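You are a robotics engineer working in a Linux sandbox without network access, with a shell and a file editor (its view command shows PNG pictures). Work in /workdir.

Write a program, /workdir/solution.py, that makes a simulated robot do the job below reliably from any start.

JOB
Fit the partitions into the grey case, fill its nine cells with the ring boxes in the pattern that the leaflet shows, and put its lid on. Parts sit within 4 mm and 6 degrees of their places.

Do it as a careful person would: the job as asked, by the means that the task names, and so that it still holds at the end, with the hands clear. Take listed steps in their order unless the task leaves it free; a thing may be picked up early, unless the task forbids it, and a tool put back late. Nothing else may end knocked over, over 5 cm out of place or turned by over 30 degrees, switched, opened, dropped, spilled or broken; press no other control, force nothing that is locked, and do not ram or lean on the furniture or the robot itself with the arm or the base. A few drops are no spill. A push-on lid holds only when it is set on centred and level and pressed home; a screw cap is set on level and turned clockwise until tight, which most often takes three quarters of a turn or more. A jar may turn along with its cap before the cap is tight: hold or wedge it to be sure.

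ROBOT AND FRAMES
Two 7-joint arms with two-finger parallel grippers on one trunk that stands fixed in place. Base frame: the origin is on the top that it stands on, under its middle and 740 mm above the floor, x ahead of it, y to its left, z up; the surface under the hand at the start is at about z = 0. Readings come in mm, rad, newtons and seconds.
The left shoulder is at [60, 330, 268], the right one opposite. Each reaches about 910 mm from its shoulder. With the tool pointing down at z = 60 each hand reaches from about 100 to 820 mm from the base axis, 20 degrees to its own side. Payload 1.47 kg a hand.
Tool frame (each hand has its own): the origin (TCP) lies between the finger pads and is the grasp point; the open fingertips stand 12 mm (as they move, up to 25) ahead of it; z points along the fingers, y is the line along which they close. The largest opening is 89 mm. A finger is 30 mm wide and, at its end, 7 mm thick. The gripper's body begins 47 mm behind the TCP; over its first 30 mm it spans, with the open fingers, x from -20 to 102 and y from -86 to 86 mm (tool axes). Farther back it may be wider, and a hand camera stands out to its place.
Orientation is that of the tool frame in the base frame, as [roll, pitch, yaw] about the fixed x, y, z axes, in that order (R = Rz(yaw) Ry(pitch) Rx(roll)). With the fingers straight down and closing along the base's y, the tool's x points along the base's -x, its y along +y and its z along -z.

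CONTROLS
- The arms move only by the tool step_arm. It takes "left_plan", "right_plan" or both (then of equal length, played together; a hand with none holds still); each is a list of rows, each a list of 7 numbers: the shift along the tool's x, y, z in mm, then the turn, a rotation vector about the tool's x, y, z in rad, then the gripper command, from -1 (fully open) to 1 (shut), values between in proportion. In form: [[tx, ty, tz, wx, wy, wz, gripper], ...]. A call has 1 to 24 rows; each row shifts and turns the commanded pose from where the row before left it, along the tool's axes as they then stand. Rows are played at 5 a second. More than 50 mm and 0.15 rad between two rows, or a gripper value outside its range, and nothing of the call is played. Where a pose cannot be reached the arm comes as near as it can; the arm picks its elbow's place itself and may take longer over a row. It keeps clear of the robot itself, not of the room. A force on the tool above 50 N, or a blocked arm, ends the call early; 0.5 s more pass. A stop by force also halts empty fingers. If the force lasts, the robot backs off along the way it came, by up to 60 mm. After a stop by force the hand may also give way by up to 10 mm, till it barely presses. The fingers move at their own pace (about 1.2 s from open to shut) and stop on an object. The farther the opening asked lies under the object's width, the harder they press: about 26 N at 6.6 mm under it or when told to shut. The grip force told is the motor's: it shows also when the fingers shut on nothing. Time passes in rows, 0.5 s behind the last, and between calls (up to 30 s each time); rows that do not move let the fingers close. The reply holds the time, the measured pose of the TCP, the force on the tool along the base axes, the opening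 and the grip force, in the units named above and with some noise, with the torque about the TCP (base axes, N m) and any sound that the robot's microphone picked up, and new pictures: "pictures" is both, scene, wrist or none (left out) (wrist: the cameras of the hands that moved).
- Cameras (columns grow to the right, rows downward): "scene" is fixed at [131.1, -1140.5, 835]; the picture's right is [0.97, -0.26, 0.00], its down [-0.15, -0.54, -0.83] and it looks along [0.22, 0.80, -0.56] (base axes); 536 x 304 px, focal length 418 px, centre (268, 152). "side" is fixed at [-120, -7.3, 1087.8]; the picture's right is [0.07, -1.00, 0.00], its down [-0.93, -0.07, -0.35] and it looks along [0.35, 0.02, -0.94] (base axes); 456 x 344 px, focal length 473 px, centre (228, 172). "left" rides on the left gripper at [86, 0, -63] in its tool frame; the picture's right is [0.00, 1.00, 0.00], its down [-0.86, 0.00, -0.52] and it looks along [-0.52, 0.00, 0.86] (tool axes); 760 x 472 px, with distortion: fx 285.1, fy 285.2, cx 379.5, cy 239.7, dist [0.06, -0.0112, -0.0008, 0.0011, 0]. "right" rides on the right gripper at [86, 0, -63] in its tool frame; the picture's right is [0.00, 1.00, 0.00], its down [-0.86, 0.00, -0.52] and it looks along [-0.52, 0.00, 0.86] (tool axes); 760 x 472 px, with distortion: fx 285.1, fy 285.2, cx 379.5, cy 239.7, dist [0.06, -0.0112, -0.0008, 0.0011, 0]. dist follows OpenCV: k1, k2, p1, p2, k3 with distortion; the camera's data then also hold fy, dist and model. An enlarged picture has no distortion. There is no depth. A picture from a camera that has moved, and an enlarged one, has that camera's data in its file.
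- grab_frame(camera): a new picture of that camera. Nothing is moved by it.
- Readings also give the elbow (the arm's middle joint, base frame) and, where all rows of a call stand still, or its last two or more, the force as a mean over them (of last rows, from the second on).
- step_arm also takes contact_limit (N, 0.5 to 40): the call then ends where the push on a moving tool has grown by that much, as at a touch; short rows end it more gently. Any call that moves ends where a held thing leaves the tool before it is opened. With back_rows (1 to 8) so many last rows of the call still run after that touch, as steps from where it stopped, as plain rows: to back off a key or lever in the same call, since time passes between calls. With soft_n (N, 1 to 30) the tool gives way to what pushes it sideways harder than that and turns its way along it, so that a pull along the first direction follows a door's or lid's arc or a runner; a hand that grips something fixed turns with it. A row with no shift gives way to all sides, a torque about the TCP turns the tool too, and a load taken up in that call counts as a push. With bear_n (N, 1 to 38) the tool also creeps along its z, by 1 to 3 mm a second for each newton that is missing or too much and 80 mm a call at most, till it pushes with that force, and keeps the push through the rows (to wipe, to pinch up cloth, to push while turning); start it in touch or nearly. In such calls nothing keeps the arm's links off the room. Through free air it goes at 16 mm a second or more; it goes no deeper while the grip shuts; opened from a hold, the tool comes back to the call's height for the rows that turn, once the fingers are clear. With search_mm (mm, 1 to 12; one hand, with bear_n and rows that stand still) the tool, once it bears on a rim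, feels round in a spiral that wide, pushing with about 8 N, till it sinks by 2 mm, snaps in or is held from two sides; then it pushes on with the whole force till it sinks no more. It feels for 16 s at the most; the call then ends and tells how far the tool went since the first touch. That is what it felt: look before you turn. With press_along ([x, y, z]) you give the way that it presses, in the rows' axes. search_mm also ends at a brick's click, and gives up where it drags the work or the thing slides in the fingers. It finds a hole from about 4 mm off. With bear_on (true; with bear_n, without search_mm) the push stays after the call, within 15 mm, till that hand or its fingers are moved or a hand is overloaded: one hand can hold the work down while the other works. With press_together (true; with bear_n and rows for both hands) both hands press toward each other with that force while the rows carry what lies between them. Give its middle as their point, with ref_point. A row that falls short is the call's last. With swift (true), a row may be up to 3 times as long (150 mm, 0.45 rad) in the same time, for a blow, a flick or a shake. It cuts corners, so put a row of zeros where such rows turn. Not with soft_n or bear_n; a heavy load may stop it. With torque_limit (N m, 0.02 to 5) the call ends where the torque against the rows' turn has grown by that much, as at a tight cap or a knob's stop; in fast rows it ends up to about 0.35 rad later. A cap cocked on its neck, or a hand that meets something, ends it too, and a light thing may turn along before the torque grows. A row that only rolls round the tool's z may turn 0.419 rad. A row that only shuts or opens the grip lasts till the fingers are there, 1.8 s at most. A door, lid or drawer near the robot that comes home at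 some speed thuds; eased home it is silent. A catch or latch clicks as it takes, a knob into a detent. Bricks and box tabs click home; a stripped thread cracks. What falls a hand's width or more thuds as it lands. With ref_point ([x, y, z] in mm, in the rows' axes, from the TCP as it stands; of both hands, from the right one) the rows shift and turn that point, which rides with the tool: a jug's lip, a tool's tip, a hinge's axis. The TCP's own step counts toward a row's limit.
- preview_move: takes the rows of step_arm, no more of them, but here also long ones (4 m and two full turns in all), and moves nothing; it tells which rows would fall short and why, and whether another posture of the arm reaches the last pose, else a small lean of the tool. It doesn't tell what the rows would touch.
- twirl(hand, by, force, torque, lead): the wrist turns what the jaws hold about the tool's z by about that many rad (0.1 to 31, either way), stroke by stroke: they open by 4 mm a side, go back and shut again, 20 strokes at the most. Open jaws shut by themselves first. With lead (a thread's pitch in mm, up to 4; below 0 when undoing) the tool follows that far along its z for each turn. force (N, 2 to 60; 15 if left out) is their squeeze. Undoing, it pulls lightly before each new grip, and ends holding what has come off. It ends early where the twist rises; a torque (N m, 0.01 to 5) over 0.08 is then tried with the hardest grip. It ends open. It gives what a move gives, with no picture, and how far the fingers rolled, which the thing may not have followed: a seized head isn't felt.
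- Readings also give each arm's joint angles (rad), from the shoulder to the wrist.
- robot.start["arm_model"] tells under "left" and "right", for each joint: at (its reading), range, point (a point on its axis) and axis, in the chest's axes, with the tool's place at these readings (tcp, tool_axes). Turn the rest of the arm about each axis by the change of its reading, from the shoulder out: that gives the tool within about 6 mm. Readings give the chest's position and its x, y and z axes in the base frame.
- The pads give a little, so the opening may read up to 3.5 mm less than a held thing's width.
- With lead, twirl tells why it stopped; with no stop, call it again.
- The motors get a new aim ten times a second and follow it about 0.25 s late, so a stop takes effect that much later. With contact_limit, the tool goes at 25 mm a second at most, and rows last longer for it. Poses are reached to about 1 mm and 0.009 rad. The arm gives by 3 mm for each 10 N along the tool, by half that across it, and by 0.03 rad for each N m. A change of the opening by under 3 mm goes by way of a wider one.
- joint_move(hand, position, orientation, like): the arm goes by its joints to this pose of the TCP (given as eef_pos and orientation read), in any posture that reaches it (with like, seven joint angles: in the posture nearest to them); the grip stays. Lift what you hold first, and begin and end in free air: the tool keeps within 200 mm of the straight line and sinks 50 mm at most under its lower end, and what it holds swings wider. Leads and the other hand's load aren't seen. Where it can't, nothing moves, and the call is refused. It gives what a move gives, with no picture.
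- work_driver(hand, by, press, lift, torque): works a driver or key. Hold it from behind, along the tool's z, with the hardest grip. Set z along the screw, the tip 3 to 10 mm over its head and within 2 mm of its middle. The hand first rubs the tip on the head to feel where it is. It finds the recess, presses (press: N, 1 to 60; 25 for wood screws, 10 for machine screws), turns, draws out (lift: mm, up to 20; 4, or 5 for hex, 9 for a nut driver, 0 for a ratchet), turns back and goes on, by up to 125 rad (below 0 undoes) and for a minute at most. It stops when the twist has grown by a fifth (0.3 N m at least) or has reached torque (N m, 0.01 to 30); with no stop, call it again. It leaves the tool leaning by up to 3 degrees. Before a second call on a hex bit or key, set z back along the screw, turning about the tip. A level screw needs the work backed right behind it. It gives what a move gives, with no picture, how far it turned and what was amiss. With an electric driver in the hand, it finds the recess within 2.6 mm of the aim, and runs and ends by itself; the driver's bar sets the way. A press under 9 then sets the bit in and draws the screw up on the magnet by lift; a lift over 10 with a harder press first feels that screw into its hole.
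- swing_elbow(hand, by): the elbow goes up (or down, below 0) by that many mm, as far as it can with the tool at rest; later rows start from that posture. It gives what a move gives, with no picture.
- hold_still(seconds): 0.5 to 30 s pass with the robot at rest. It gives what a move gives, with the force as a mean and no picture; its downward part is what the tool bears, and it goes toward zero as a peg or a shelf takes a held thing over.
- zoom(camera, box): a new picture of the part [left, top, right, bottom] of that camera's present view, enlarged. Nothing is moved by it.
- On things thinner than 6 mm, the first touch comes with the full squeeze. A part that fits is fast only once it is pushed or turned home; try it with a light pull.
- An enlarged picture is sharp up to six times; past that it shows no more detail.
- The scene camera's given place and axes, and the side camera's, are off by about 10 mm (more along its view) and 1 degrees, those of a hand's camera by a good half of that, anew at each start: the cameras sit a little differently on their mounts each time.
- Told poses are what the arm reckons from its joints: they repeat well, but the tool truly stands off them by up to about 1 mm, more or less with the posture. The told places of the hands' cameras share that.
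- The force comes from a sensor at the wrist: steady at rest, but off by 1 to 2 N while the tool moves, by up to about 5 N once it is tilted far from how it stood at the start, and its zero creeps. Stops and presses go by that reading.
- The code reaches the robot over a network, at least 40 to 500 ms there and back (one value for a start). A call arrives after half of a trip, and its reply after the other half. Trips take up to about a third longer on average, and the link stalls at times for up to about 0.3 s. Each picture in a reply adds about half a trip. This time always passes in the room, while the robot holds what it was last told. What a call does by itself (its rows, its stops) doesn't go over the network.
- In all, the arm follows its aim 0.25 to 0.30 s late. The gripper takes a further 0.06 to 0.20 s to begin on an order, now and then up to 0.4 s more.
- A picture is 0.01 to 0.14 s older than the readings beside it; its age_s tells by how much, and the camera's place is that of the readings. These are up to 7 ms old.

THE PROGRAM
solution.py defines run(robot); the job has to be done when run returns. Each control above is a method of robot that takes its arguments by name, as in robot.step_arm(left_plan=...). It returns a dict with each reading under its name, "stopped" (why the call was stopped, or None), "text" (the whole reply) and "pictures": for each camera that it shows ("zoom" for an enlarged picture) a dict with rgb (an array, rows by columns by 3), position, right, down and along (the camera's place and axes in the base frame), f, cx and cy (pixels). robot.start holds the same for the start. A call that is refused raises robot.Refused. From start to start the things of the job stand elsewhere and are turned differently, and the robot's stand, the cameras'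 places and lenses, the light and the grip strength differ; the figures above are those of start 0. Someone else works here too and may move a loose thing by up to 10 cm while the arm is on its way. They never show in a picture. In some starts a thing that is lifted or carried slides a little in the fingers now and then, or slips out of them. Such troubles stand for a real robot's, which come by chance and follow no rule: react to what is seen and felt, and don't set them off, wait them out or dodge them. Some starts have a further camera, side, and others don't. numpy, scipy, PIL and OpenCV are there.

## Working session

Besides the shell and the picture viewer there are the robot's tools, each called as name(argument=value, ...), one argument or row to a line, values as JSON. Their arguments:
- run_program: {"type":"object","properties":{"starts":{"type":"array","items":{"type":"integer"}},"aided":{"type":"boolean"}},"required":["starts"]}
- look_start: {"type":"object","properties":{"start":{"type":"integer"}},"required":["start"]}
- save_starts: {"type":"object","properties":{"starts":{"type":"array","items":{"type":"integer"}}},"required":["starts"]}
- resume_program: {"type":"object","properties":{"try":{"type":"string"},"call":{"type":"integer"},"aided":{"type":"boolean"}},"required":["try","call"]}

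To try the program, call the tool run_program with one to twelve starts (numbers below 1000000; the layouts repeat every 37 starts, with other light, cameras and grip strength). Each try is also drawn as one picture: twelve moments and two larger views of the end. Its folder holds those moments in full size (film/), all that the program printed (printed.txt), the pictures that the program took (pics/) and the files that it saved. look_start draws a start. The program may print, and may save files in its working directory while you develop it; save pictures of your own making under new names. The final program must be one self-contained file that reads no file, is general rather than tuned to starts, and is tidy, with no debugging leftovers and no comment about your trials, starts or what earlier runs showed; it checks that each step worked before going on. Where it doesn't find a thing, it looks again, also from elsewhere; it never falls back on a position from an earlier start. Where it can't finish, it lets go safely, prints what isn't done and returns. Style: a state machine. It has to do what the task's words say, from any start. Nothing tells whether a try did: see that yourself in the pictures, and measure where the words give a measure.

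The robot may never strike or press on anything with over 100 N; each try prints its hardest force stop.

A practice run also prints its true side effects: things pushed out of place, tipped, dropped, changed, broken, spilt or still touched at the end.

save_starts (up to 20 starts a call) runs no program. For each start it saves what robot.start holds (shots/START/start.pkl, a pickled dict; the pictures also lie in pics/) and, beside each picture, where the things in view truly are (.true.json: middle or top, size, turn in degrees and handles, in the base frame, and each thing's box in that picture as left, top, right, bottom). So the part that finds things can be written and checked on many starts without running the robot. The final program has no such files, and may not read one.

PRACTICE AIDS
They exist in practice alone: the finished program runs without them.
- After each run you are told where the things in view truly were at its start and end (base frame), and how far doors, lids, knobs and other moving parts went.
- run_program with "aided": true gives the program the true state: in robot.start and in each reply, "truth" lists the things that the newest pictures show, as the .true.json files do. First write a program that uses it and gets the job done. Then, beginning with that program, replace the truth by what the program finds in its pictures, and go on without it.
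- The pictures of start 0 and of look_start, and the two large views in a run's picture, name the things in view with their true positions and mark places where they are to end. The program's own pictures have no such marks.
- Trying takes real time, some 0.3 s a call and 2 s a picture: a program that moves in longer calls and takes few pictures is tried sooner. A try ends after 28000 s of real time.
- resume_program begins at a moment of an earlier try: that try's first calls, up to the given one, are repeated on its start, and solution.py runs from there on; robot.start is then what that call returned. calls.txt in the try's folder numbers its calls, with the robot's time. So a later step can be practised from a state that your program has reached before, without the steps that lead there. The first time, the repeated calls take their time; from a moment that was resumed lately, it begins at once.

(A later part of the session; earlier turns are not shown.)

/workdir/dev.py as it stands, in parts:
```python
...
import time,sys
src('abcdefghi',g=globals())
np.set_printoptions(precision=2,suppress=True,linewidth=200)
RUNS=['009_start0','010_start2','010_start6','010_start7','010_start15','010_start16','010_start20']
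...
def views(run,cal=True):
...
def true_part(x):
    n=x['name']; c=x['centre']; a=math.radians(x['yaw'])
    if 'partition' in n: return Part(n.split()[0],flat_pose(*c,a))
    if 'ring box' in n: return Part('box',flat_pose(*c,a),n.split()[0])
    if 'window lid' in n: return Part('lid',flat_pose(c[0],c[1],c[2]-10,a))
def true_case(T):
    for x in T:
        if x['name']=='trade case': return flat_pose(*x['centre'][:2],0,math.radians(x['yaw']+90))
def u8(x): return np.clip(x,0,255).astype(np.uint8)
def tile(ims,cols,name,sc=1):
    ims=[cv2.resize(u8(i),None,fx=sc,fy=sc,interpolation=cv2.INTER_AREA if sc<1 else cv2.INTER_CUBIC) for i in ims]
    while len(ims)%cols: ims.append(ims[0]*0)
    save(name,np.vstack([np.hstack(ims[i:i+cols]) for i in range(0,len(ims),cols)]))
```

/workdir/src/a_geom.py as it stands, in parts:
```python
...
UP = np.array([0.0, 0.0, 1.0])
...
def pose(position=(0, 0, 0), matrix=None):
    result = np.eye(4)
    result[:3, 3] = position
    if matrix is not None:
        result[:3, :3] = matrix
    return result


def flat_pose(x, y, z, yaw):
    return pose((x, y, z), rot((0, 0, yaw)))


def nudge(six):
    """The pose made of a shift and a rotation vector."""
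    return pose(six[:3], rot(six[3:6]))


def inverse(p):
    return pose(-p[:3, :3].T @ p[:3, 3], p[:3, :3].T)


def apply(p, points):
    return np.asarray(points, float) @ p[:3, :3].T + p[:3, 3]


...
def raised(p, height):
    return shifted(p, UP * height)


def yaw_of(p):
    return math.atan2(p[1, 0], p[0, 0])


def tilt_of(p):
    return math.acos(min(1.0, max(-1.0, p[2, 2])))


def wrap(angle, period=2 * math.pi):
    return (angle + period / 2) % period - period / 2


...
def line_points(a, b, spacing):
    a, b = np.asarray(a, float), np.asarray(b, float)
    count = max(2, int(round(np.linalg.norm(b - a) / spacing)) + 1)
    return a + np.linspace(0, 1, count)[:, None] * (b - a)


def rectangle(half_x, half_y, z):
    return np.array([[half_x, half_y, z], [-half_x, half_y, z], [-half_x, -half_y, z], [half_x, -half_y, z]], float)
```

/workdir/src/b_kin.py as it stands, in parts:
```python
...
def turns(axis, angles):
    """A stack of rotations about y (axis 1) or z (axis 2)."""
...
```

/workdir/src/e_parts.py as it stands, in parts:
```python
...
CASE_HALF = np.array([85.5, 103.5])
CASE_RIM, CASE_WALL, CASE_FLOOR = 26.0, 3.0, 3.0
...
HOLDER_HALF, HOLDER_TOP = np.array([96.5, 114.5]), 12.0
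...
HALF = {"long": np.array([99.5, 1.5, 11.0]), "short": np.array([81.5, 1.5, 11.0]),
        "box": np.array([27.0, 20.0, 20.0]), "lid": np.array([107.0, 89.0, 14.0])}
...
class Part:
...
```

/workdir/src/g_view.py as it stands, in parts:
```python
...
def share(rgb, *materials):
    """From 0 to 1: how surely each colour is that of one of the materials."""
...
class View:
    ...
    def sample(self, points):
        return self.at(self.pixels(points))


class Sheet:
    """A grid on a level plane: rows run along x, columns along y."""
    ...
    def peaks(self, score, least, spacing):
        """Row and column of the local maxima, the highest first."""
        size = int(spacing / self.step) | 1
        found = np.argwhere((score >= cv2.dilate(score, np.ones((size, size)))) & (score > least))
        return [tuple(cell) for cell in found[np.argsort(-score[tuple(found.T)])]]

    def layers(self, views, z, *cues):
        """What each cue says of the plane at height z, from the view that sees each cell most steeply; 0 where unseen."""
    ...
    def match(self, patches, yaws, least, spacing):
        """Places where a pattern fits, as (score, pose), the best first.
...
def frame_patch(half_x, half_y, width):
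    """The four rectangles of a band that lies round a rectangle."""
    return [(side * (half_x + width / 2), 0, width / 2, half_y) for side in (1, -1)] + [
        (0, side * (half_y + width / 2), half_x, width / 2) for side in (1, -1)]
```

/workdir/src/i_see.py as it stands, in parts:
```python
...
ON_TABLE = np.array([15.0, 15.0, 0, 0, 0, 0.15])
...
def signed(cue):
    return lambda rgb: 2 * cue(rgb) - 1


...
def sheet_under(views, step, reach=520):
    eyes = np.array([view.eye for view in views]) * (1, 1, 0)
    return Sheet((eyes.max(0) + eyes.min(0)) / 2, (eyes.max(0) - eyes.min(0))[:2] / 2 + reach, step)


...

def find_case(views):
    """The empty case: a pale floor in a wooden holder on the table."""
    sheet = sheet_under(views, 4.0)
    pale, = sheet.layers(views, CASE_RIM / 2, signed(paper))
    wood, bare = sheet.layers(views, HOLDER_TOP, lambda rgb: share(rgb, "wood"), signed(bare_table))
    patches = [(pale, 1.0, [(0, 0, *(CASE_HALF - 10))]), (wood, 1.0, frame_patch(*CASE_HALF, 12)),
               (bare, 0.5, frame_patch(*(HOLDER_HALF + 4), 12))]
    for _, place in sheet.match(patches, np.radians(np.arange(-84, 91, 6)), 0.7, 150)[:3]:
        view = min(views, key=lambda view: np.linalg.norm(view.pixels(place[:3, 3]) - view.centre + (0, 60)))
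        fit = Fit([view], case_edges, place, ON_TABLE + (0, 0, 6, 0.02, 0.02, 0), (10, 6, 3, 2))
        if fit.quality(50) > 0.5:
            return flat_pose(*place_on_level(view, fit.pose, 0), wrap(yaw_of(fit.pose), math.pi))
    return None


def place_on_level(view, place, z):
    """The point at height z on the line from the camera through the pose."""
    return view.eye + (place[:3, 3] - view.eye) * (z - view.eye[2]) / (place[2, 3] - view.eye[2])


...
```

View /workdir/tmp/a.png

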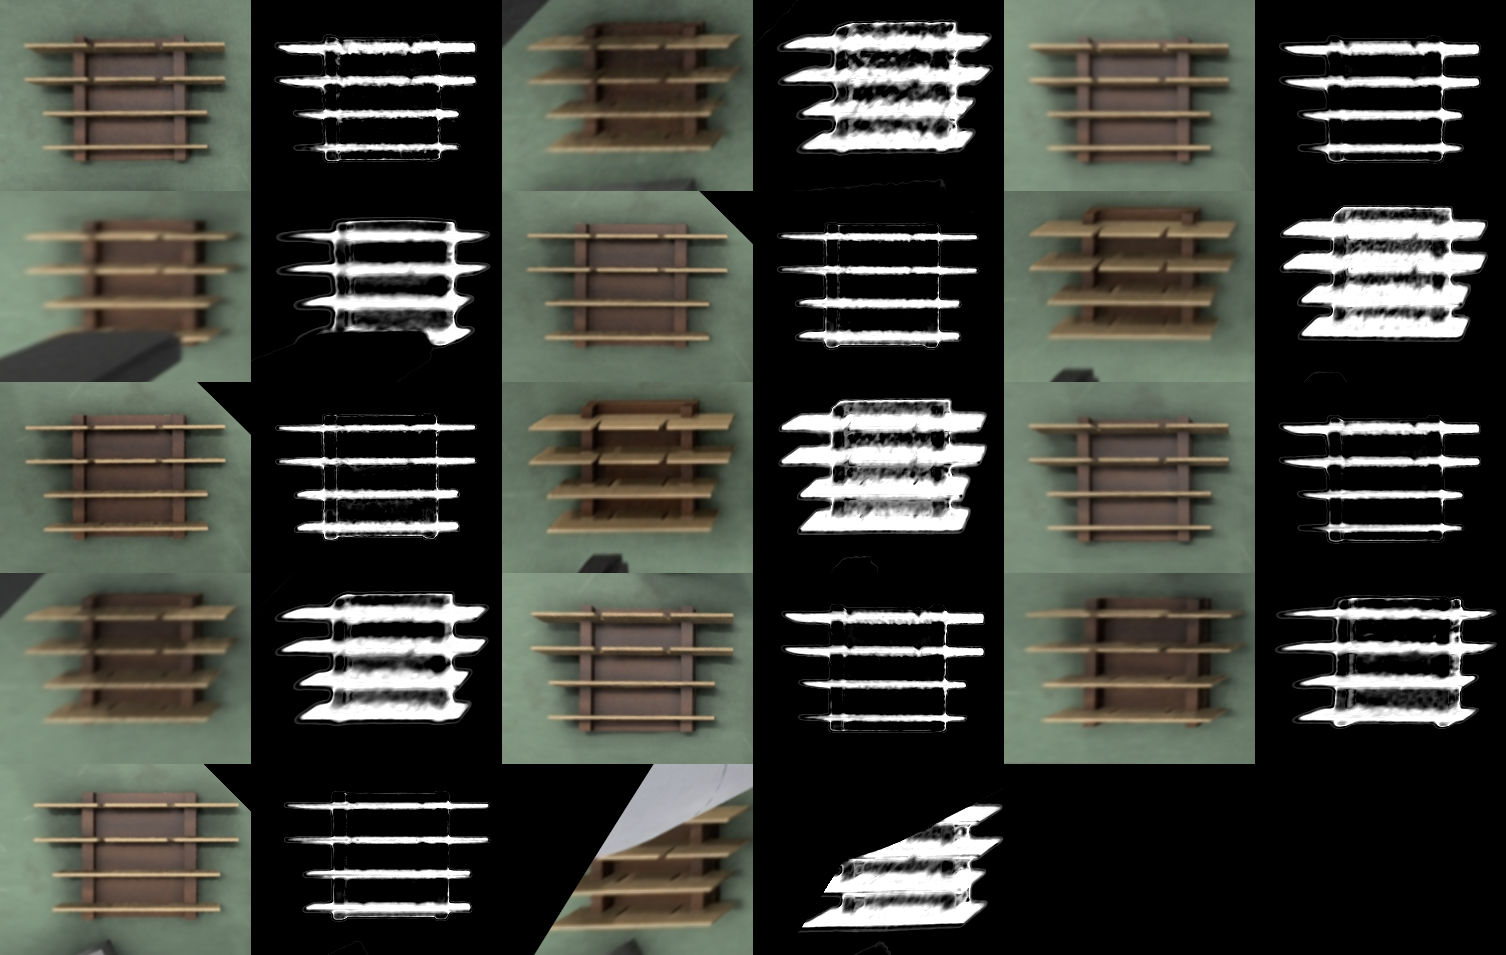

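```bash
cd /workdir && cat > src/h_fit.py <<'E'


# ---------------------------------------------------------------- fitting edges

class Edge:
    """A straight edge in a thing's frame. Across it, toward out, its cue falls; with no cue any step counts.

    For a thin line the cue falls to both sides."""

    def __init__(self, a, b, out, cue, spacing=5.0, weight=1.0, thin=False):
        a, b = np.asarray(a, float), np.asarray(b, float)
        self.along = (b - a) / np.linalg.norm(b - a)
        trim = min(2.5, 0.35 * np.linalg.norm(b - a)) * self.along
        self.points = line_points(a + trim, b - trim, spacing)
        self.out, self.cue, self.weight, self.thin = np.asarray(out, float), cue, weight, thin

    def strength(self, colours, span):
        inner, middle, outer = slice(None, -2 * span), slice(span, -span), slice(2 * span, None)
        if self.cue is None:
            return np.linalg.norm(colours[:, inner] - colours[:, outer], axis=2) / 2
        level = self.cue(colours)
        if self.thin:
            return level[:, middle] - np.maximum(level[:, inner], level[:, outer])
        return level[:, inner] - level[:, outer]

    def find(self, view, place, reach, blocks):
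        """For the points in clear view: the points, the pixels of the nearby step (nan for none), the normals."""
        points = apply(place, self.points)
        pixels, ahead, beside = view.pixels(points + np.array([(0, 0, 0), self.along, self.out])[:, None] @ place[:3, :3].T)
        tangents = (ahead - pixels) / np.maximum(np.linalg.norm(ahead - pixels, axis=1, keepdims=True), 1e-6)
        normals = tangents[:, ::-1] * (1, -1)
        normals *= np.sign(((beside - pixels) * normals).sum(1, keepdims=True))
        span = 6 if self.thin else 2
        offsets = np.arange(-2 * reach - span - 1, 2 * reach + span + 2) / 2
        lanes = np.array([-1.0, 0.0, 1.0])[:, None, None, None] * tangents[:, None]
        colours, clear = view.at(pixels[:, None] + normals[:, None] * offsets[:, None] + lanes)
        clear, offsets = clear.all(0), offsets[span:-span]
        strength = self.strength(colours.mean(0), span) * (clear[:, :-2 * span] & clear[:, 2 * span:])
        peak = (strength * np.exp(-0.5 * (offsets / reach) ** 2))[:, 1:-1].argmax(1) + 1
        before, top, after = (strength[np.arange(len(peak)), peak + i] for i in (-1, 0, 1))
        offset = offsets[peak] + np.clip(0.25 * (before - after) / np.minimum(before - 2 * top + after, -1e-6), -1, 1)
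        found = pixels + normals * np.where((top > 5) & (top > 0.97 * np.maximum(before, after)), offset, np.nan)[:, None]
        shown = clear[:, clear.shape[1] // 2] & ~hidden(view.eye, points, blocks)
        return self.points[shown], found[shown], normals[shown]


def hidden(eye, points, blocks):
    """Which points lie behind one of the blocks, or close beside its outline."""
    result = np.zeros(len(points), bool)
    for place, half in blocks:
        start = apply(inverse(place), eye)
        rays = apply(inverse(place), points) - start + 1e-9
        low, high = (-half - 1.5 - start) / rays, (half + 1.5 - start) / rays
        enter, leave = np.minimum(low, high).max(1), np.maximum(low, high).min(1)
        result |= (enter < leave) & (enter < 0.97) & (leave > 0)
    return result


class Fit:
    """The pose at which a model's edges fall on those in the pictures.

    model(eye) gives the edges to be seen from a point of the thing's frame. loose tells how far the pose may be off
    along and about its own axes, and blocks what may stand in the way."""

    MOUNT_LOOSE = np.array([6.0, 6.0, 6.0, 0.012, 0.012, 0.012])

    def __init__(self, views, model, start, loose, reaches=(8, 4, 2), blocks=()):
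        self.views, self.model, self.start, self.loose, self.blocks = views, model, start, np.asarray(loose, float), blocks
        self.pose, self.change, self.found = start, np.zeros(6), []
        for reach in reaches:
            self.search(reach)
            self.solve(max(0.5, reach / 5))

    def search(self, reach):
        self.found = [(view, edge, *edge.find(view, self.pose, reach, self.blocks))
                      for view in self.views for edge in self.model(apply(inverse(self.pose), view.eye))]

    def solve(self, scale, calibrate=False):
        """Moves the pose, and with calibrate also the camera on its hand, to suit the steps that were found."""
        arm, batches = self.views[0].arm, []
        spread = np.r_[self.loose, self.MOUNT_LOOSE * calibrate]
        values, free = np.r_[self.change, arm.mount_error], spread > 0
        for view in self.views:
            columns = [np.concatenate(column) for column in zip(*(
                (points, pixels, normals, np.full(len(points), edge.weight))
                for source, edge, points, pixels, normals in self.found if source is view))]
            batches.append((view, *(column[np.isfinite(columns[1][:, 0])] for column in columns)))

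        def misses(scaled):
            values[free] = scaled * spread[free]
            place, parts = self.start @ nudge(values[:6]), [scaled]
            for view, points, pixels, normals, weights in batches:
                miss = ((view.pixels(apply(place, points), view.told @ nudge(values[6:])) - pixels) * normals).sum(1)
                parts.append(weights * np.sign(miss) * np.sqrt(np.log1p((miss / scale) ** 2)))
            return np.concatenate(parts)

        best = least_squares(misses, values[free] / spread[free], method="lm", xtol=1e-3, ftol=1e-4, max_nfev=200)
        values[free] = best.x * spread[free]
        self.pose, self.change, arm.mount_error = self.start @ nudge(values[:6]), values[:6], values[6:]

    def support(self, chosen=lambda edge: True, within=1.5):
        """Of the chosen edges: how many points have a step where the model puts them, and how many are in view."""
        hits = shown = 0
        for view, edge, points, pixels, normals in self.found:
            if chosen(edge) and len(points):
                miss = ((view.pixels(apply(self.pose, points)) - pixels) * normals).sum(1)
                hits, shown = hits + int((np.abs(miss) < within).sum()), shown + len(points)
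        return hits, shown

    def quality(self, least=10, **options):
        """The share of the edges in view that fit; it counts as if at least so many points were in view."""
        hits, shown = self.support(**options)
        return hits / max(shown, least)


def calibrate(fits):
    """Finds how a camera truly sits on its hand from the fits of one thing in several views; gives the joint fit."""
    joint = Fit([fit.views[0] for fit in fits], fits[0].model, fits[0].start, ON_TABLE, (), fits[0].blocks)
    for fit in fits:
        turn = inverse(joint.pose) @ fit.pose
        flip = np.array([-1, -1, 1]) if turn[0, 0] < 0 else 1
        joint.found += [(view, edge, points * flip, pixels, normals) for view, edge, points, pixels, normals in fit.found]
    joint.solve(20.0, calibrate=True)
    for reach in (3, 2, 2):
        joint.solve(1.0, calibrate=True)
        joint.search(reach)
    joint.solve(0.5, calibrate=True)
    return joint


def of(*materials):
    return lambda rgb: 40 * share(rgb, *materials)


def mix(red, green, blue):
    return lambda rgb: rgb @ np.array([red, green, blue], np.float32)


def ring(corners, cue, sign=1, **options):
    """The edges of a level polygon round the origin whose corners run anticlockwise."""
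    return [Edge(a, b, sign * np.cross(b - a, UP) / np.linalg.norm(b - a), cue, **options)
            for a, b in zip(corners, np.roll(corners, -1, 0))]
E
cat > src/j_boxes.py <<'E'


# ---------------------------------------------------------------- finding ring boxes

PRINT_FRAME, PRINT_DIAMOND = (21.7, 14.7), np.array([(6, 0, 20), (0, 7, 20), (-6, 0, 20), (0, -7, 20)], float)


def ink(colour):
    """A cue that is high on the print: gold on the dark boxes, brown on the pale ones."""
    return mix(-0.5, -0.5, 0) if colour in ("cream", "yellow") else mix(0.5, 0.5, 0)


@functools.cache
def box_print(colour):
    frame = ring(rectangle(*PRINT_FRAME, HALF["box"][2]), ink(colour), spacing=3.5, thin=True)
    return frame + ring(PRINT_DIAMOND, ink(colour), spacing=2.0)


def fit_box(view, colour, start, loose, reaches=(4, 3, 2)):
    """The pose of a box from the print on its top, or None."""
    fit = Fit([view], lambda eye: box_print(colour), start, loose, reaches)
    return fit.pose if fit.quality(36) > 0.7 and box_colour(view, fit.pose) == colour else None


def box_colour(view, place):
    angles = np.linspace(0, 2 * math.pi, 24, endpoint=False)
    around = np.column_stack([10.5 * np.cos(angles), 10.5 * np.sin(angles), np.full(24, HALF["box"][2])])
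    colours, clear = view.sample(apply(place, around))
    if clear.mean() < 0.5:
        return None
    middle = np.median(colours[clear], 0)
    return max(BOX_COLOURS, key=lambda colour: share(middle, colour, *["grey"] * (colour == "cream")))


def diamonds(view, sheet):
    """Small spots that are lighter or darker than the even ground round them, at the height of a box's top."""
    level, = sheet.layers([view], 2 * HALF["box"][2], lambda rgb: np.log(rgb[..., 0] + rgb[..., 1] + 20))
    radius = np.linalg.norm(Sheet((0, 0, 0), 12, sheet.step).points, axis=2)
    spot, band = (1.0 * mask / mask.sum() for mask in (radius < 3.5, (radius > 8.5) & (radius < 12)))
    ground = cv2.filter2D(level, -1, band)
    rough = np.sqrt(np.abs(cv2.filter2D(level * level, -1, band) - ground * ground))
    score = (np.abs(cv2.filter2D(level, -1, spot) - ground) - 1.5 * rough) * (ground > 3)
    for row, column in sheet.peaks(score, 0.08, 25)[:40]:
        near = slice(max(0, row - 5), row + 6), slice(max(0, column - 5), column + 6)
        weights = np.abs(level[near] - ground[row, column])
        weights = np.maximum(weights - 0.5 * weights.max(), 0)[..., None]
        yield (sheet.points[near] * weights).sum((0, 1)) / weights.sum() + UP * 2 * HALF["box"][2]


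def find_boxes(view, sheet):
    """Upright boxes: a diamond, and round it the printed frame at some turn and height."""
    boxes = []
    yaws, heights = np.radians(np.arange(0, 180, 3)), (40, 48, 56, 65)
    frame = np.array([[edge.points + shift * edge.out for edge in box_print("red")[:4]] for shift in (0, -2.5, 2.5)], object)
    frame = np.array([np.vstack(lane) for lane in frame], float) * (1, 1, 0)
    turned = np.einsum("yij,lpj->lypi", turns(2, yaws), frame)
    for spot in diamonds(view, sheet):
        colour = box_colour(view, pose(spot - UP * HALF["box"][2]))
        if colour is None:
            continue
        tops = np.array([place_on_level(view, pose(spot), z) for z in heights])
        colours, clear = view.sample(turned[:, None] + tops[:, None, None])
        on, inside, outside = ink(colour)(colours)
        score = (np.clip(on - np.maximum(inside, outside), 0, 12) * clear.all(0)).mean(2)
        height, turn = np.unravel_index(score.argmax(), score.shape)
        if score.max() > 2:
            place = fit_box(view, colour, flat_pose(*tops[height] - UP * HALF["box"][2], yaws[turn]), (4, 4, 8, 0.03, 0.03, 0.1))
            if place is not None:
                boxes.append(Part("box", place, colour))
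    return boxes
E
cat > t_cal.py <<'E'
from dev import *
for run in RUNS:
    L=views(run,cal=False); cal={}
    TC=None
    for r in L:
        TC=true_case(r['truth']) if TC is None else TC
    for h in ('left','right'):
        V=[r['view']() for r in L if r['label'] in ('calib','survey') and r['arm']==h]
        if not V: print(run,h,'none'); continue
        t0=time.time(); F=[find_case([v]) for v in V]; ok=[int(f is not None) for f in F]
        F=[f for f in F if f is not None]
        if not F: print(run,h,'none',ok); continue
        f=calibrate(F)
        e=inverse(TC)@f.pose; m=V[0].arm.mount_error
        print(run,h[0],ok,'case err',e[:3,3].round(2),round(math.degrees(yaw_of(e)),2),'q %.2f'%f.quality(),'%.2f'%f.quality(within=0.5),'mount',m[:3].round(1),np.degrees(m[3:]).round(2),'%.1fs'%(time.time()-t0))
        cal[h]=m.copy()
    pickle.dump(cal,open(f'runs/{run}/cal.pkl','wb'))
E
python3 - <<'E'
import re
s=open('/workdir/src/i_see.py').read()
old=s[s.index("        view = min(views, key=lambda view: np.linalg.norm(view.pixels(place"):s.index("def place_on_level")]
new='''        view = min(views, key=lambda view: np.linalg.norm(view.pixels(place[:3, 3]) - view.centre + (0, 60)))
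        fit = Fit([view], case_edges, place, ON_TABLE + (0, 0, 8, 0.02, 0.02, 0), (10, 6, 3, 2))
        if fit.quality(70) > 0.7:
            fit.start = flat_pose(*place_on_level(view, fit.pose, 0), wrap(yaw_of(fit.pose), math.pi))
            return fit
    return None


'''
open('/workdir/src/i_see.py','w').write(s.replace(old,new))
E
sed -i "s/src('abcdefghi'/src('abcdefghijklmnop'/" dev.py; python3 t_cal.py
```

```text
009_start0 l [1, 1, 1, 1, 0, 0] case err [ 0.24 -0.29  0.  ] 0.74 q 1.00 0.97 mount [ 0.1 -6.7  3.3] [ 0.3  -0.09 -0.13] 3.0s
009_start0 r [1, 1, 1, 1, 0, 1] case err [0.37 0.57 0.  ] 0.1 q 1.00 0.94 mount [-0.6  2.6 -1.9] [-0.31 -0.37  0.59] 3.4s
010_start2 l [1, 1, 1, 0, 0, 0] case err [-0.82 -0.26  0.  ] -0.04 q 1.00 0.95 mount [-1.5 -5.9  6.7] [ 0.18 -0.5   0.53] 3.1s
010_start2 r [1, 1, 1, 0, 0, 1] case err [ 1.34 -0.31  0.  ] -0.07 q 1.00 0.95 mount [ 5.4  6.6 -9.9] [-0.65  0.03  0.4 ] 3.3s
010_start6 l [1, 1, 1, 1, 0, 1] case err [ 0.69 -1.11  0.  ] 0.08 q 0.93 0.74 mount [ 0.1  2.6 -6.3] [-0.06  0.58 -0.3 ] 3.4s
010_start6 r [1, 1, 1, 0, 0, 1] case err [0.26 0.14 0.  ] 0.15 q 0.97 0.90 mount [ 5.1 -0.5  6.3] [-0.05  0.62 -0.26] 3.3s
010_start7 l [1, 1, 1, 1, 0, 1] case err [ 0.27 -0.24  0.  ] 0.11 q 0.98 0.93 mount [ 1.4 -1.7  7.8] [-0.3   0.69 -0.03] 3.2s
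010_start7 r [1, 1, 1, 1, 0, 1] case err [0.08 0.76 0.  ] 0.07 q 1.00 0.93 mount [-1.1  1.   5.8] [ 0.03  0.12 -0.01] 3.3s
010_start15 l [1, 1, 1, 0, 0, 0] case err [-0.54  0.34  0.  ] 0.55 q 1.00 0.97 mount [-2.3 -0.1 -2.5] [-0.05  0.74  0.08] 3.4s
010_start15 r [1, 1, 1, 1, 0, 1] case err [-0.88 -0.37  0.  ] 0.03 q 0.95 0.88 mount [ 0.7 -0.  -6.7] [-0.28  0.26  0.42] 3.3s
010_start16 l [1, 1, 1, 1, 0, 0] case err [-0.99 -0.77  0.  ] 0.36 q 0.95 0.90 mount [-4.   1.4  1.7] [ 0.7   0.24 -0.27] 3.6s
010_start16 r [1, 0, 0, 1, 0, 0] case err [-1.37 11.14  0.  ] 1.42 q 0.67 0.51 mount [-2.8  0.3 -3.4] [-0.98  2.32 -0.02] 3.6s
010_start20 l [1, 1, 1, 0, 1, 1] case err [ 0.33 -0.73  0.  ] -0.11 q 0.97 0.85 mount [ 1.9 -2.6  2.2] [-0.21  0.13  0.59] 3.3s
010_start20 right none [0]
```

```bash
cd /workdir && cat >> dev.py <<'E'
def draw(fit,view=None,sc=2):
    view=view or fit.views[0]
    im=cv2.resize(u8(view.rgb*1.2),None,fx=sc,fy=sc,interpolation=cv2.INTER_CUBIC)
    for v,e,pts,px,n in fit.found:
        if v is not view or not len(pts): continue
        m=view.pixels(apply(fit.pose,pts))
        for a,b in zip(m,px):
            P=lambda p:tuple(int(round(((x+.5)*sc-.5)*4)) for x in p)
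            cv2.circle(im,P(a),5,(255,0,255),-1,cv2.LINE_AA,2)
            if np.isfinite(b[0]): cv2.circle(im,P(b),5,(0,255,255),-1,cv2.LINE_AA,2)
    return im
E
cat > t_e.py <<'E'
from dev import *
L=views('010_start16',cal=False); ims=[]
for r in L[:4]:
    v=r['view'](); views_=[v]
    sheet = sheet_under(views_, 4.0)
    pale, = sheet.layers(views_, CASE_RIM / 2, signed(paper))
    wood, bare = sheet.layers(views_, HOLDER_TOP, lambda rgb: share(rgb, "wood"), signed(bare_table))
    patches = [(pale, 1.0, [(0, 0, *(CASE_HALF - 10))]), (wood, 1.0, frame_patch(*CASE_HALF, 12)),
               (bare, 0.5, frame_patch(*(HOLDER_HALF + 4), 12))]
    m=sheet.match(patches, np.radians(np.arange(-84, 91, 6)), 0.3, 150)[:3]
    print([(round(s,2),p[:2,3]) for s,p in m],true_case(r['truth'])[:2,3],r['cam']['position'],r['tool'][:3,3])
    fit=Fit([v], case_edges, m[0][1], ON_TABLE + (0, 0, 8, 0.02, 0.02, 0), (10, 6, 3, 2)); print(fit.quality(70),fit.change)
    ims.append(draw(fit,sc=1))
tile(ims,2,'a.png',1)
E
python3 t_e.py
```

```text
[(np.float32(1.68), array([ 303.3, -114.9])), (np.float32(0.79), array([ 647.3, -194.9])), (np.float32(0.76), array([575.3,  -2.9]))] [ 315. -110.] [ 187.3 -110.9  352.3] [ 273.5 -109.9  290.6]
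1.0 [-4.23 -1.    9.59 -0.01  0.01  0.  ]
[(np.float32(1.36), array([ 319. , -118.2])), (np.float32(0.71), array([651. ,  53.8]))] [ 315. -110.] [ 315.  -198.2  242.6] [ 315.3 -111.4  180.3]
0.6454545454545455 [-0.24 -0.17  6.15 -0.06  0.    0.  ]
[(np.float32(1.3), array([ 314.6, -103.3])), (np.float32(0.72), array([ 666.6, -251.3])), (np.float32(0.44), array([  34.6, -351.3]))] [ 315. -110.] [314.6 -23.3 242. ] [ 314.5 -108.6  179.8]
0.6238532110091743 [ 1.4  -1.97 -3.07 -0.05  0.03 -0.02]
[(np.float32(1.15), array([ 312.6, -106.8])), (np.float32(0.57), array([564.6, -42.8])), (np.float32(0.43), array([ 556.6, -246.8]))] [ 315. -110.] [ 248.6 -110.8  182.6] [ 334.9 -109.8  119.9]
0.7959183673469388 [-0.2   1.51 -4.13 -0.01  0.01 -0.  ]
```

View /workdir/tmp/a.png

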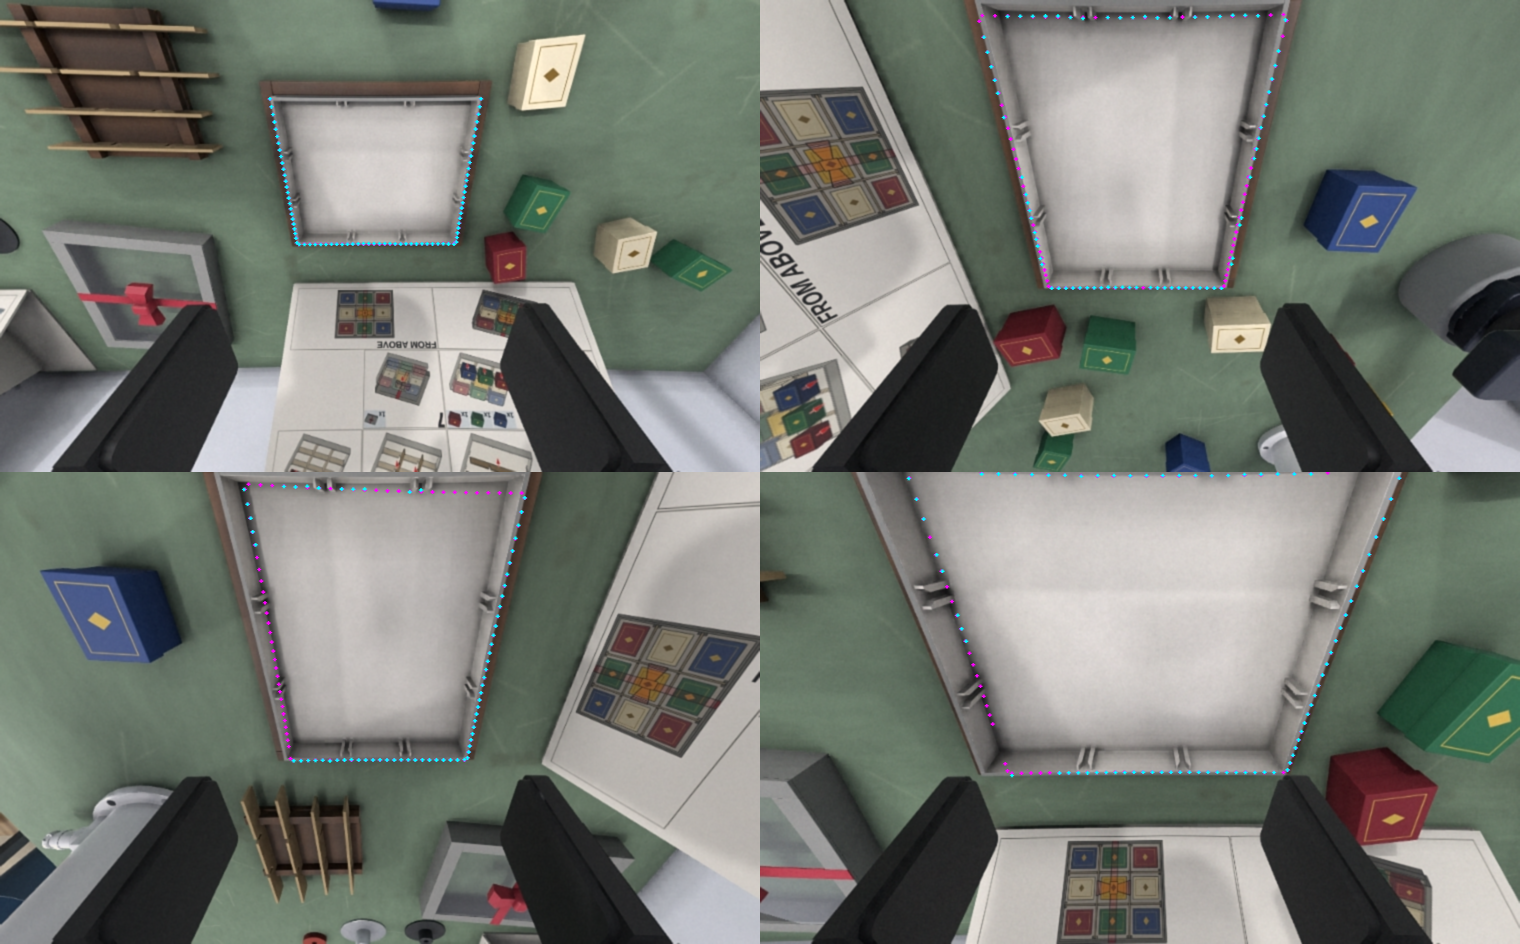

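```bash
cd /workdir && python3 - <<'E'
s=open('src/h_fit.py').read()
s=s.replace('''        if self.cue is None:
            return np.linalg.norm(colours[:, inner] - colours[:, outer], axis=2) / 2
        level = self.cue(colours)
        if self.thin:
            return level[:, middle] - np.maximum(level[:, inner], level[:, outer])
        return level[:, inner] - level[:, outer]
''','''        level = colours if self.cue is None else self.cue(colours)
        if self.thin:
            return level[:, middle] - np.maximum(level[:, inner], level[:, outer])
        level = cv2.blur(level, (2 * span - 3, 1))
        fall = level[:, inner] - level[:, outer]
        return np.linalg.norm(fall, axis=2) / 2 if self.cue is None else fall
''').replace("span = 6 if self.thin else 2","span = 6 if self.thin else max(2, reach // 2)")
open('src/h_fit.py','w').write(s)
s=open('src/i_see.py').read()
s=s.replace('''        fit = Fit([view], case_edges, place, ON_TABLE + (0, 0, 8, 0.02, 0.02, 0), (10, 6, 3, 2))
''','''        fit = fit_case(view, place, ON_TABLE + (0, 0, 8, 0.01, 0.01, 0))
''').replace('''def find_case(views):''','''def fit_case(view, start, loose, blocks=()):
    """First by the border of its grey, which nothing inside the case can mimic, then by the rim's edge."""
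    border = ring(rectangle(*CASE_HALF, CASE_RIM), of("grey", "cream"), spacing=10)
    rough = Fit([view], lambda eye: border, start, loose, (26, 12, 6), blocks)
    return Fit([view], case_edges, rough.pose, loose, (6, 3, 2), blocks)


def find_case(views):''')
open('src/i_see.py','w').write(s)
E
python3 t_cal.py
cat > t_box.py <<'E'
from dev import *
from collections import Counter
stat={}; fp=0; t0=time.time(); n=0
for run in (sys.argv[1:] or RUNS):
    L=views(run)
    for i,r in enumerate(L):
        if r['label'] not in ('calib','survey','over','placed') or (r['label'] in('over','placed') and 'box' not in r['part']): continue
        v=r['view'](); n+=1
        sh=sheet_under([v],1.5,min(520,1.5*v.eye[2]))
        B=find_boxes(v,sh)
        T=[(true_part(x),x) for x in r['truth'] if 'ring box' in x['name']]
        used=set()
        for p,x in T:
            c,clear=v.sample(apply(p.pose,rectangle(22,15,20))); top=p.pose[:3,3]+UP*20
            dist=np.linalg.norm(top-v.eye); steep=(v.eye[2]-top[2])/dist
            m=[(np.linalg.norm((b.pose[:3,3]-p.pose[:3,3])[:2]),j) for j,b in enumerate(B) if b.colour==p.colour]
            hit=m and min(m)[0]<25
            if hit: used.add(min(m)[1])
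            if not clear.all() or steep<0.55: continue
            key=(r['label']); s=stat.setdefault(key,dict(n=0,err=[])); s['n']+=1
            if hit:
                b=B[min(m)[1]]; e=inverse(p.pose)@b.pose; lv=place_on_level(v,raised(b.pose,20),top[2])-top
                s['err'].append([np.hypot(*lv[:2]),e[2,3],math.degrees(wrap(yaw_of(e),math.pi)),math.degrees(tilt_of(e))])
                if abs(s['err'][-1][2])>8: print('yaw',run,i,p.colour,s['err'][-1])
            else: print('miss',run,i,r['label'],p.colour,p.pose[:3,3],'dist %.0f steep %.2f'%(dist,steep),v.pixels(top))
        for j,b in enumerate(B):
            if j not in used: print('FP',run,i,r['label'],b.colour,b.pose[:3,3],v.pixels(b.pose[:3,3]))
for k,s in stat.items():
    e=np.abs(s['err']); print(k,s['n'],len(e),'p50',np.median(e,0),'p95',np.percentile(e,95,0),'max',e.max(0))
print((time.time()-t0)/n)
E
python3 t_box.py
```

```text
009_start0 l [1, 1, 1, 1, 0, 0] case err [ 0.24 -0.29  0.  ] 0.75 q 1.00 0.98 mount [ 0.1 -6.7  3.3] [ 0.3  -0.09 -0.13] 3.7s
009_start0 r [1, 1, 1, 1, 0, 1] case err [0.37 0.57 0.  ] 0.1 q 1.00 0.94 mount [-0.6  2.6 -1.9] [-0.31 -0.37  0.59] 3.7s
010_start2 l [1, 1, 1, 1, 0, 0] case err [-0.82 -0.25  0.  ] 0.1 q 0.98 0.93 mount [-1.7 -5.7  6.8] [ 0.24 -0.44  0.42] 3.7s
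010_start2 r [1, 1, 1, 1, 0, 1] case err [ 1.33 -0.29  0.  ] -0.09 q 0.99 0.94 mount [ 5.5  7.  -9.9] [-0.58  0.01  0.41] 3.6s
010_start6 l [1, 1, 1, 1, 0, 1] case err [ 0.68 -1.12  0.  ] 0.09 q 0.93 0.75 mount [ 0.1  2.6 -6.3] [-0.06  0.58 -0.3 ] 3.6s
010_start6 r [1, 1, 1, 1, 0, 1] case err [0.21 0.04 0.  ] 0.12 q 0.96 0.88 mount [ 5.6 -0.3  6.3] [-0.03  0.53 -0.29] 3.7s
010_start7 l [1, 1, 1, 1, 0, 1] case err [ 0.27 -0.24  0.  ] 0.11 q 0.98 0.92 mount [ 1.4 -1.7  7.8] [-0.3   0.69 -0.03] 3.7s
010_start7 r [1, 1, 1, 1, 0, 1] case err [0.08 0.75 0.  ] 0.07 q 1.00 0.92 mount [-1.1  1.   5.8] [ 0.03  0.12 -0.01] 3.1s
010_start15 l [1, 1, 1, 1, 0, 0] case err [-0.58  0.31  0.  ] 0.41 q 0.98 0.93 mount [-2.2  0.3 -2.4] [0.05 0.68 0.22] 2.8s
010_start15 r [1, 1, 1, 1, 0, 1] case err [-0.88 -0.37  0.  ] 0.03 q 0.95 0.88 mount [ 0.7 -0.1 -6.7] [-0.28  0.26  0.42] 3.3s
010_start16 l [1, 1, 1, 1, 0, 0] case err [-0.99 -0.77  0.  ] 0.36 q 0.95 0.89 mount [-4.   1.4  1.7] [ 0.7   0.24 -0.27] 2.8s
010_start16 r [1, 1, 1, 1, 0, 1] case err [-0.29 -1.27  0.  ] -0.03 q 0.99 0.93 mount [ 2.8  3.9 15. ] [-0.66  0.3   0.23] 2.7s
010_start20 l [1, 1, 1, 1, 0, 1] case err [ 0.44 -0.64  0.  ] -0.17 q 0.94 0.70 mount [ 1.7 -4.1  2. ] [-0.56  0.11  0.69] 3.1s
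010_start20 right none [0]
miss 009_start0 6 calib yellow [405. 183.  20.] dist 400 steep 0.77 [539.99 233.06]
miss 009_start0 6 calib cream [503. 338.  20.] dist 536 steep 0.57 [638.25 296.9 ]
miss 010_start2 0 calib cream [377. 196.  20.] dist 464 steep 0.70 [635.55 191.59]
miss 010_start2 10 survey cream [351. 280.  20.] dist 477 steep 0.64 [258.74 320.48]
miss 010_start2 10 survey yellow [277. 210.  20.] dist 408 steep 0.74 [302.14 282.82]
miss 010_start6 0 calib yellow [465. 313.  20.] dist 415 steep 0.74 [505.2  265.21]
miss 010_start6 6 calib yellow [465. 313.  20.] dist 428 steep 0.74 [504.28 263.27]
miss 010_start6 11 survey cream [133. 464.  20.] dist 521 steep 0.61 [361.2  349.56]
FP 010_start7 3 calib cream [533.65 134.91  17.83] [374.84 369.81]
miss 010_start7 11 survey cream [292. 571.  20.] dist 415 steep 0.73 [276.94 277.86]
miss 010_start7 11 survey blue [109. 462.  20.] dist 528 steep 0.58 [361.   363.03]
miss 010_start16 10 survey yellow [ 39. 195.  20.] dist 402 steep 0.78 [364.61 282.46]
miss 010_start20 5 survey cream [399. 693.  20.] dist 526 steep 0.59 [441.56 352.72]
miss 010_start20 5 survey yellow [367. 600.  20.] dist 491 steep 0.63 [385.7  340.37]
calib 101 96 p50 [1.44 2.72 0.35 0.58] p95 [3.57 4.84 1.09 1.69] max [4.96 6.1  1.71 2.2 ]
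survey 111 103 p50 [1.2  4.25 0.33 0.63] p95 [3.11 7.84 1.   2.14] max [ 4.26 11.81  1.85  2.68]
over 92 92 p50 [0.97 1.84 0.27 0.3 ] p95 [2.06 2.71 0.89 0.79] max [3.15 2.85 1.26 0.97]
placed 144 144 p50 [1.   1.81 0.27 0.37] p95 [1.93 2.58 0.7  0.71] max [2.67 3.05 1.05 0.9 ]
0.42505619275635775
```

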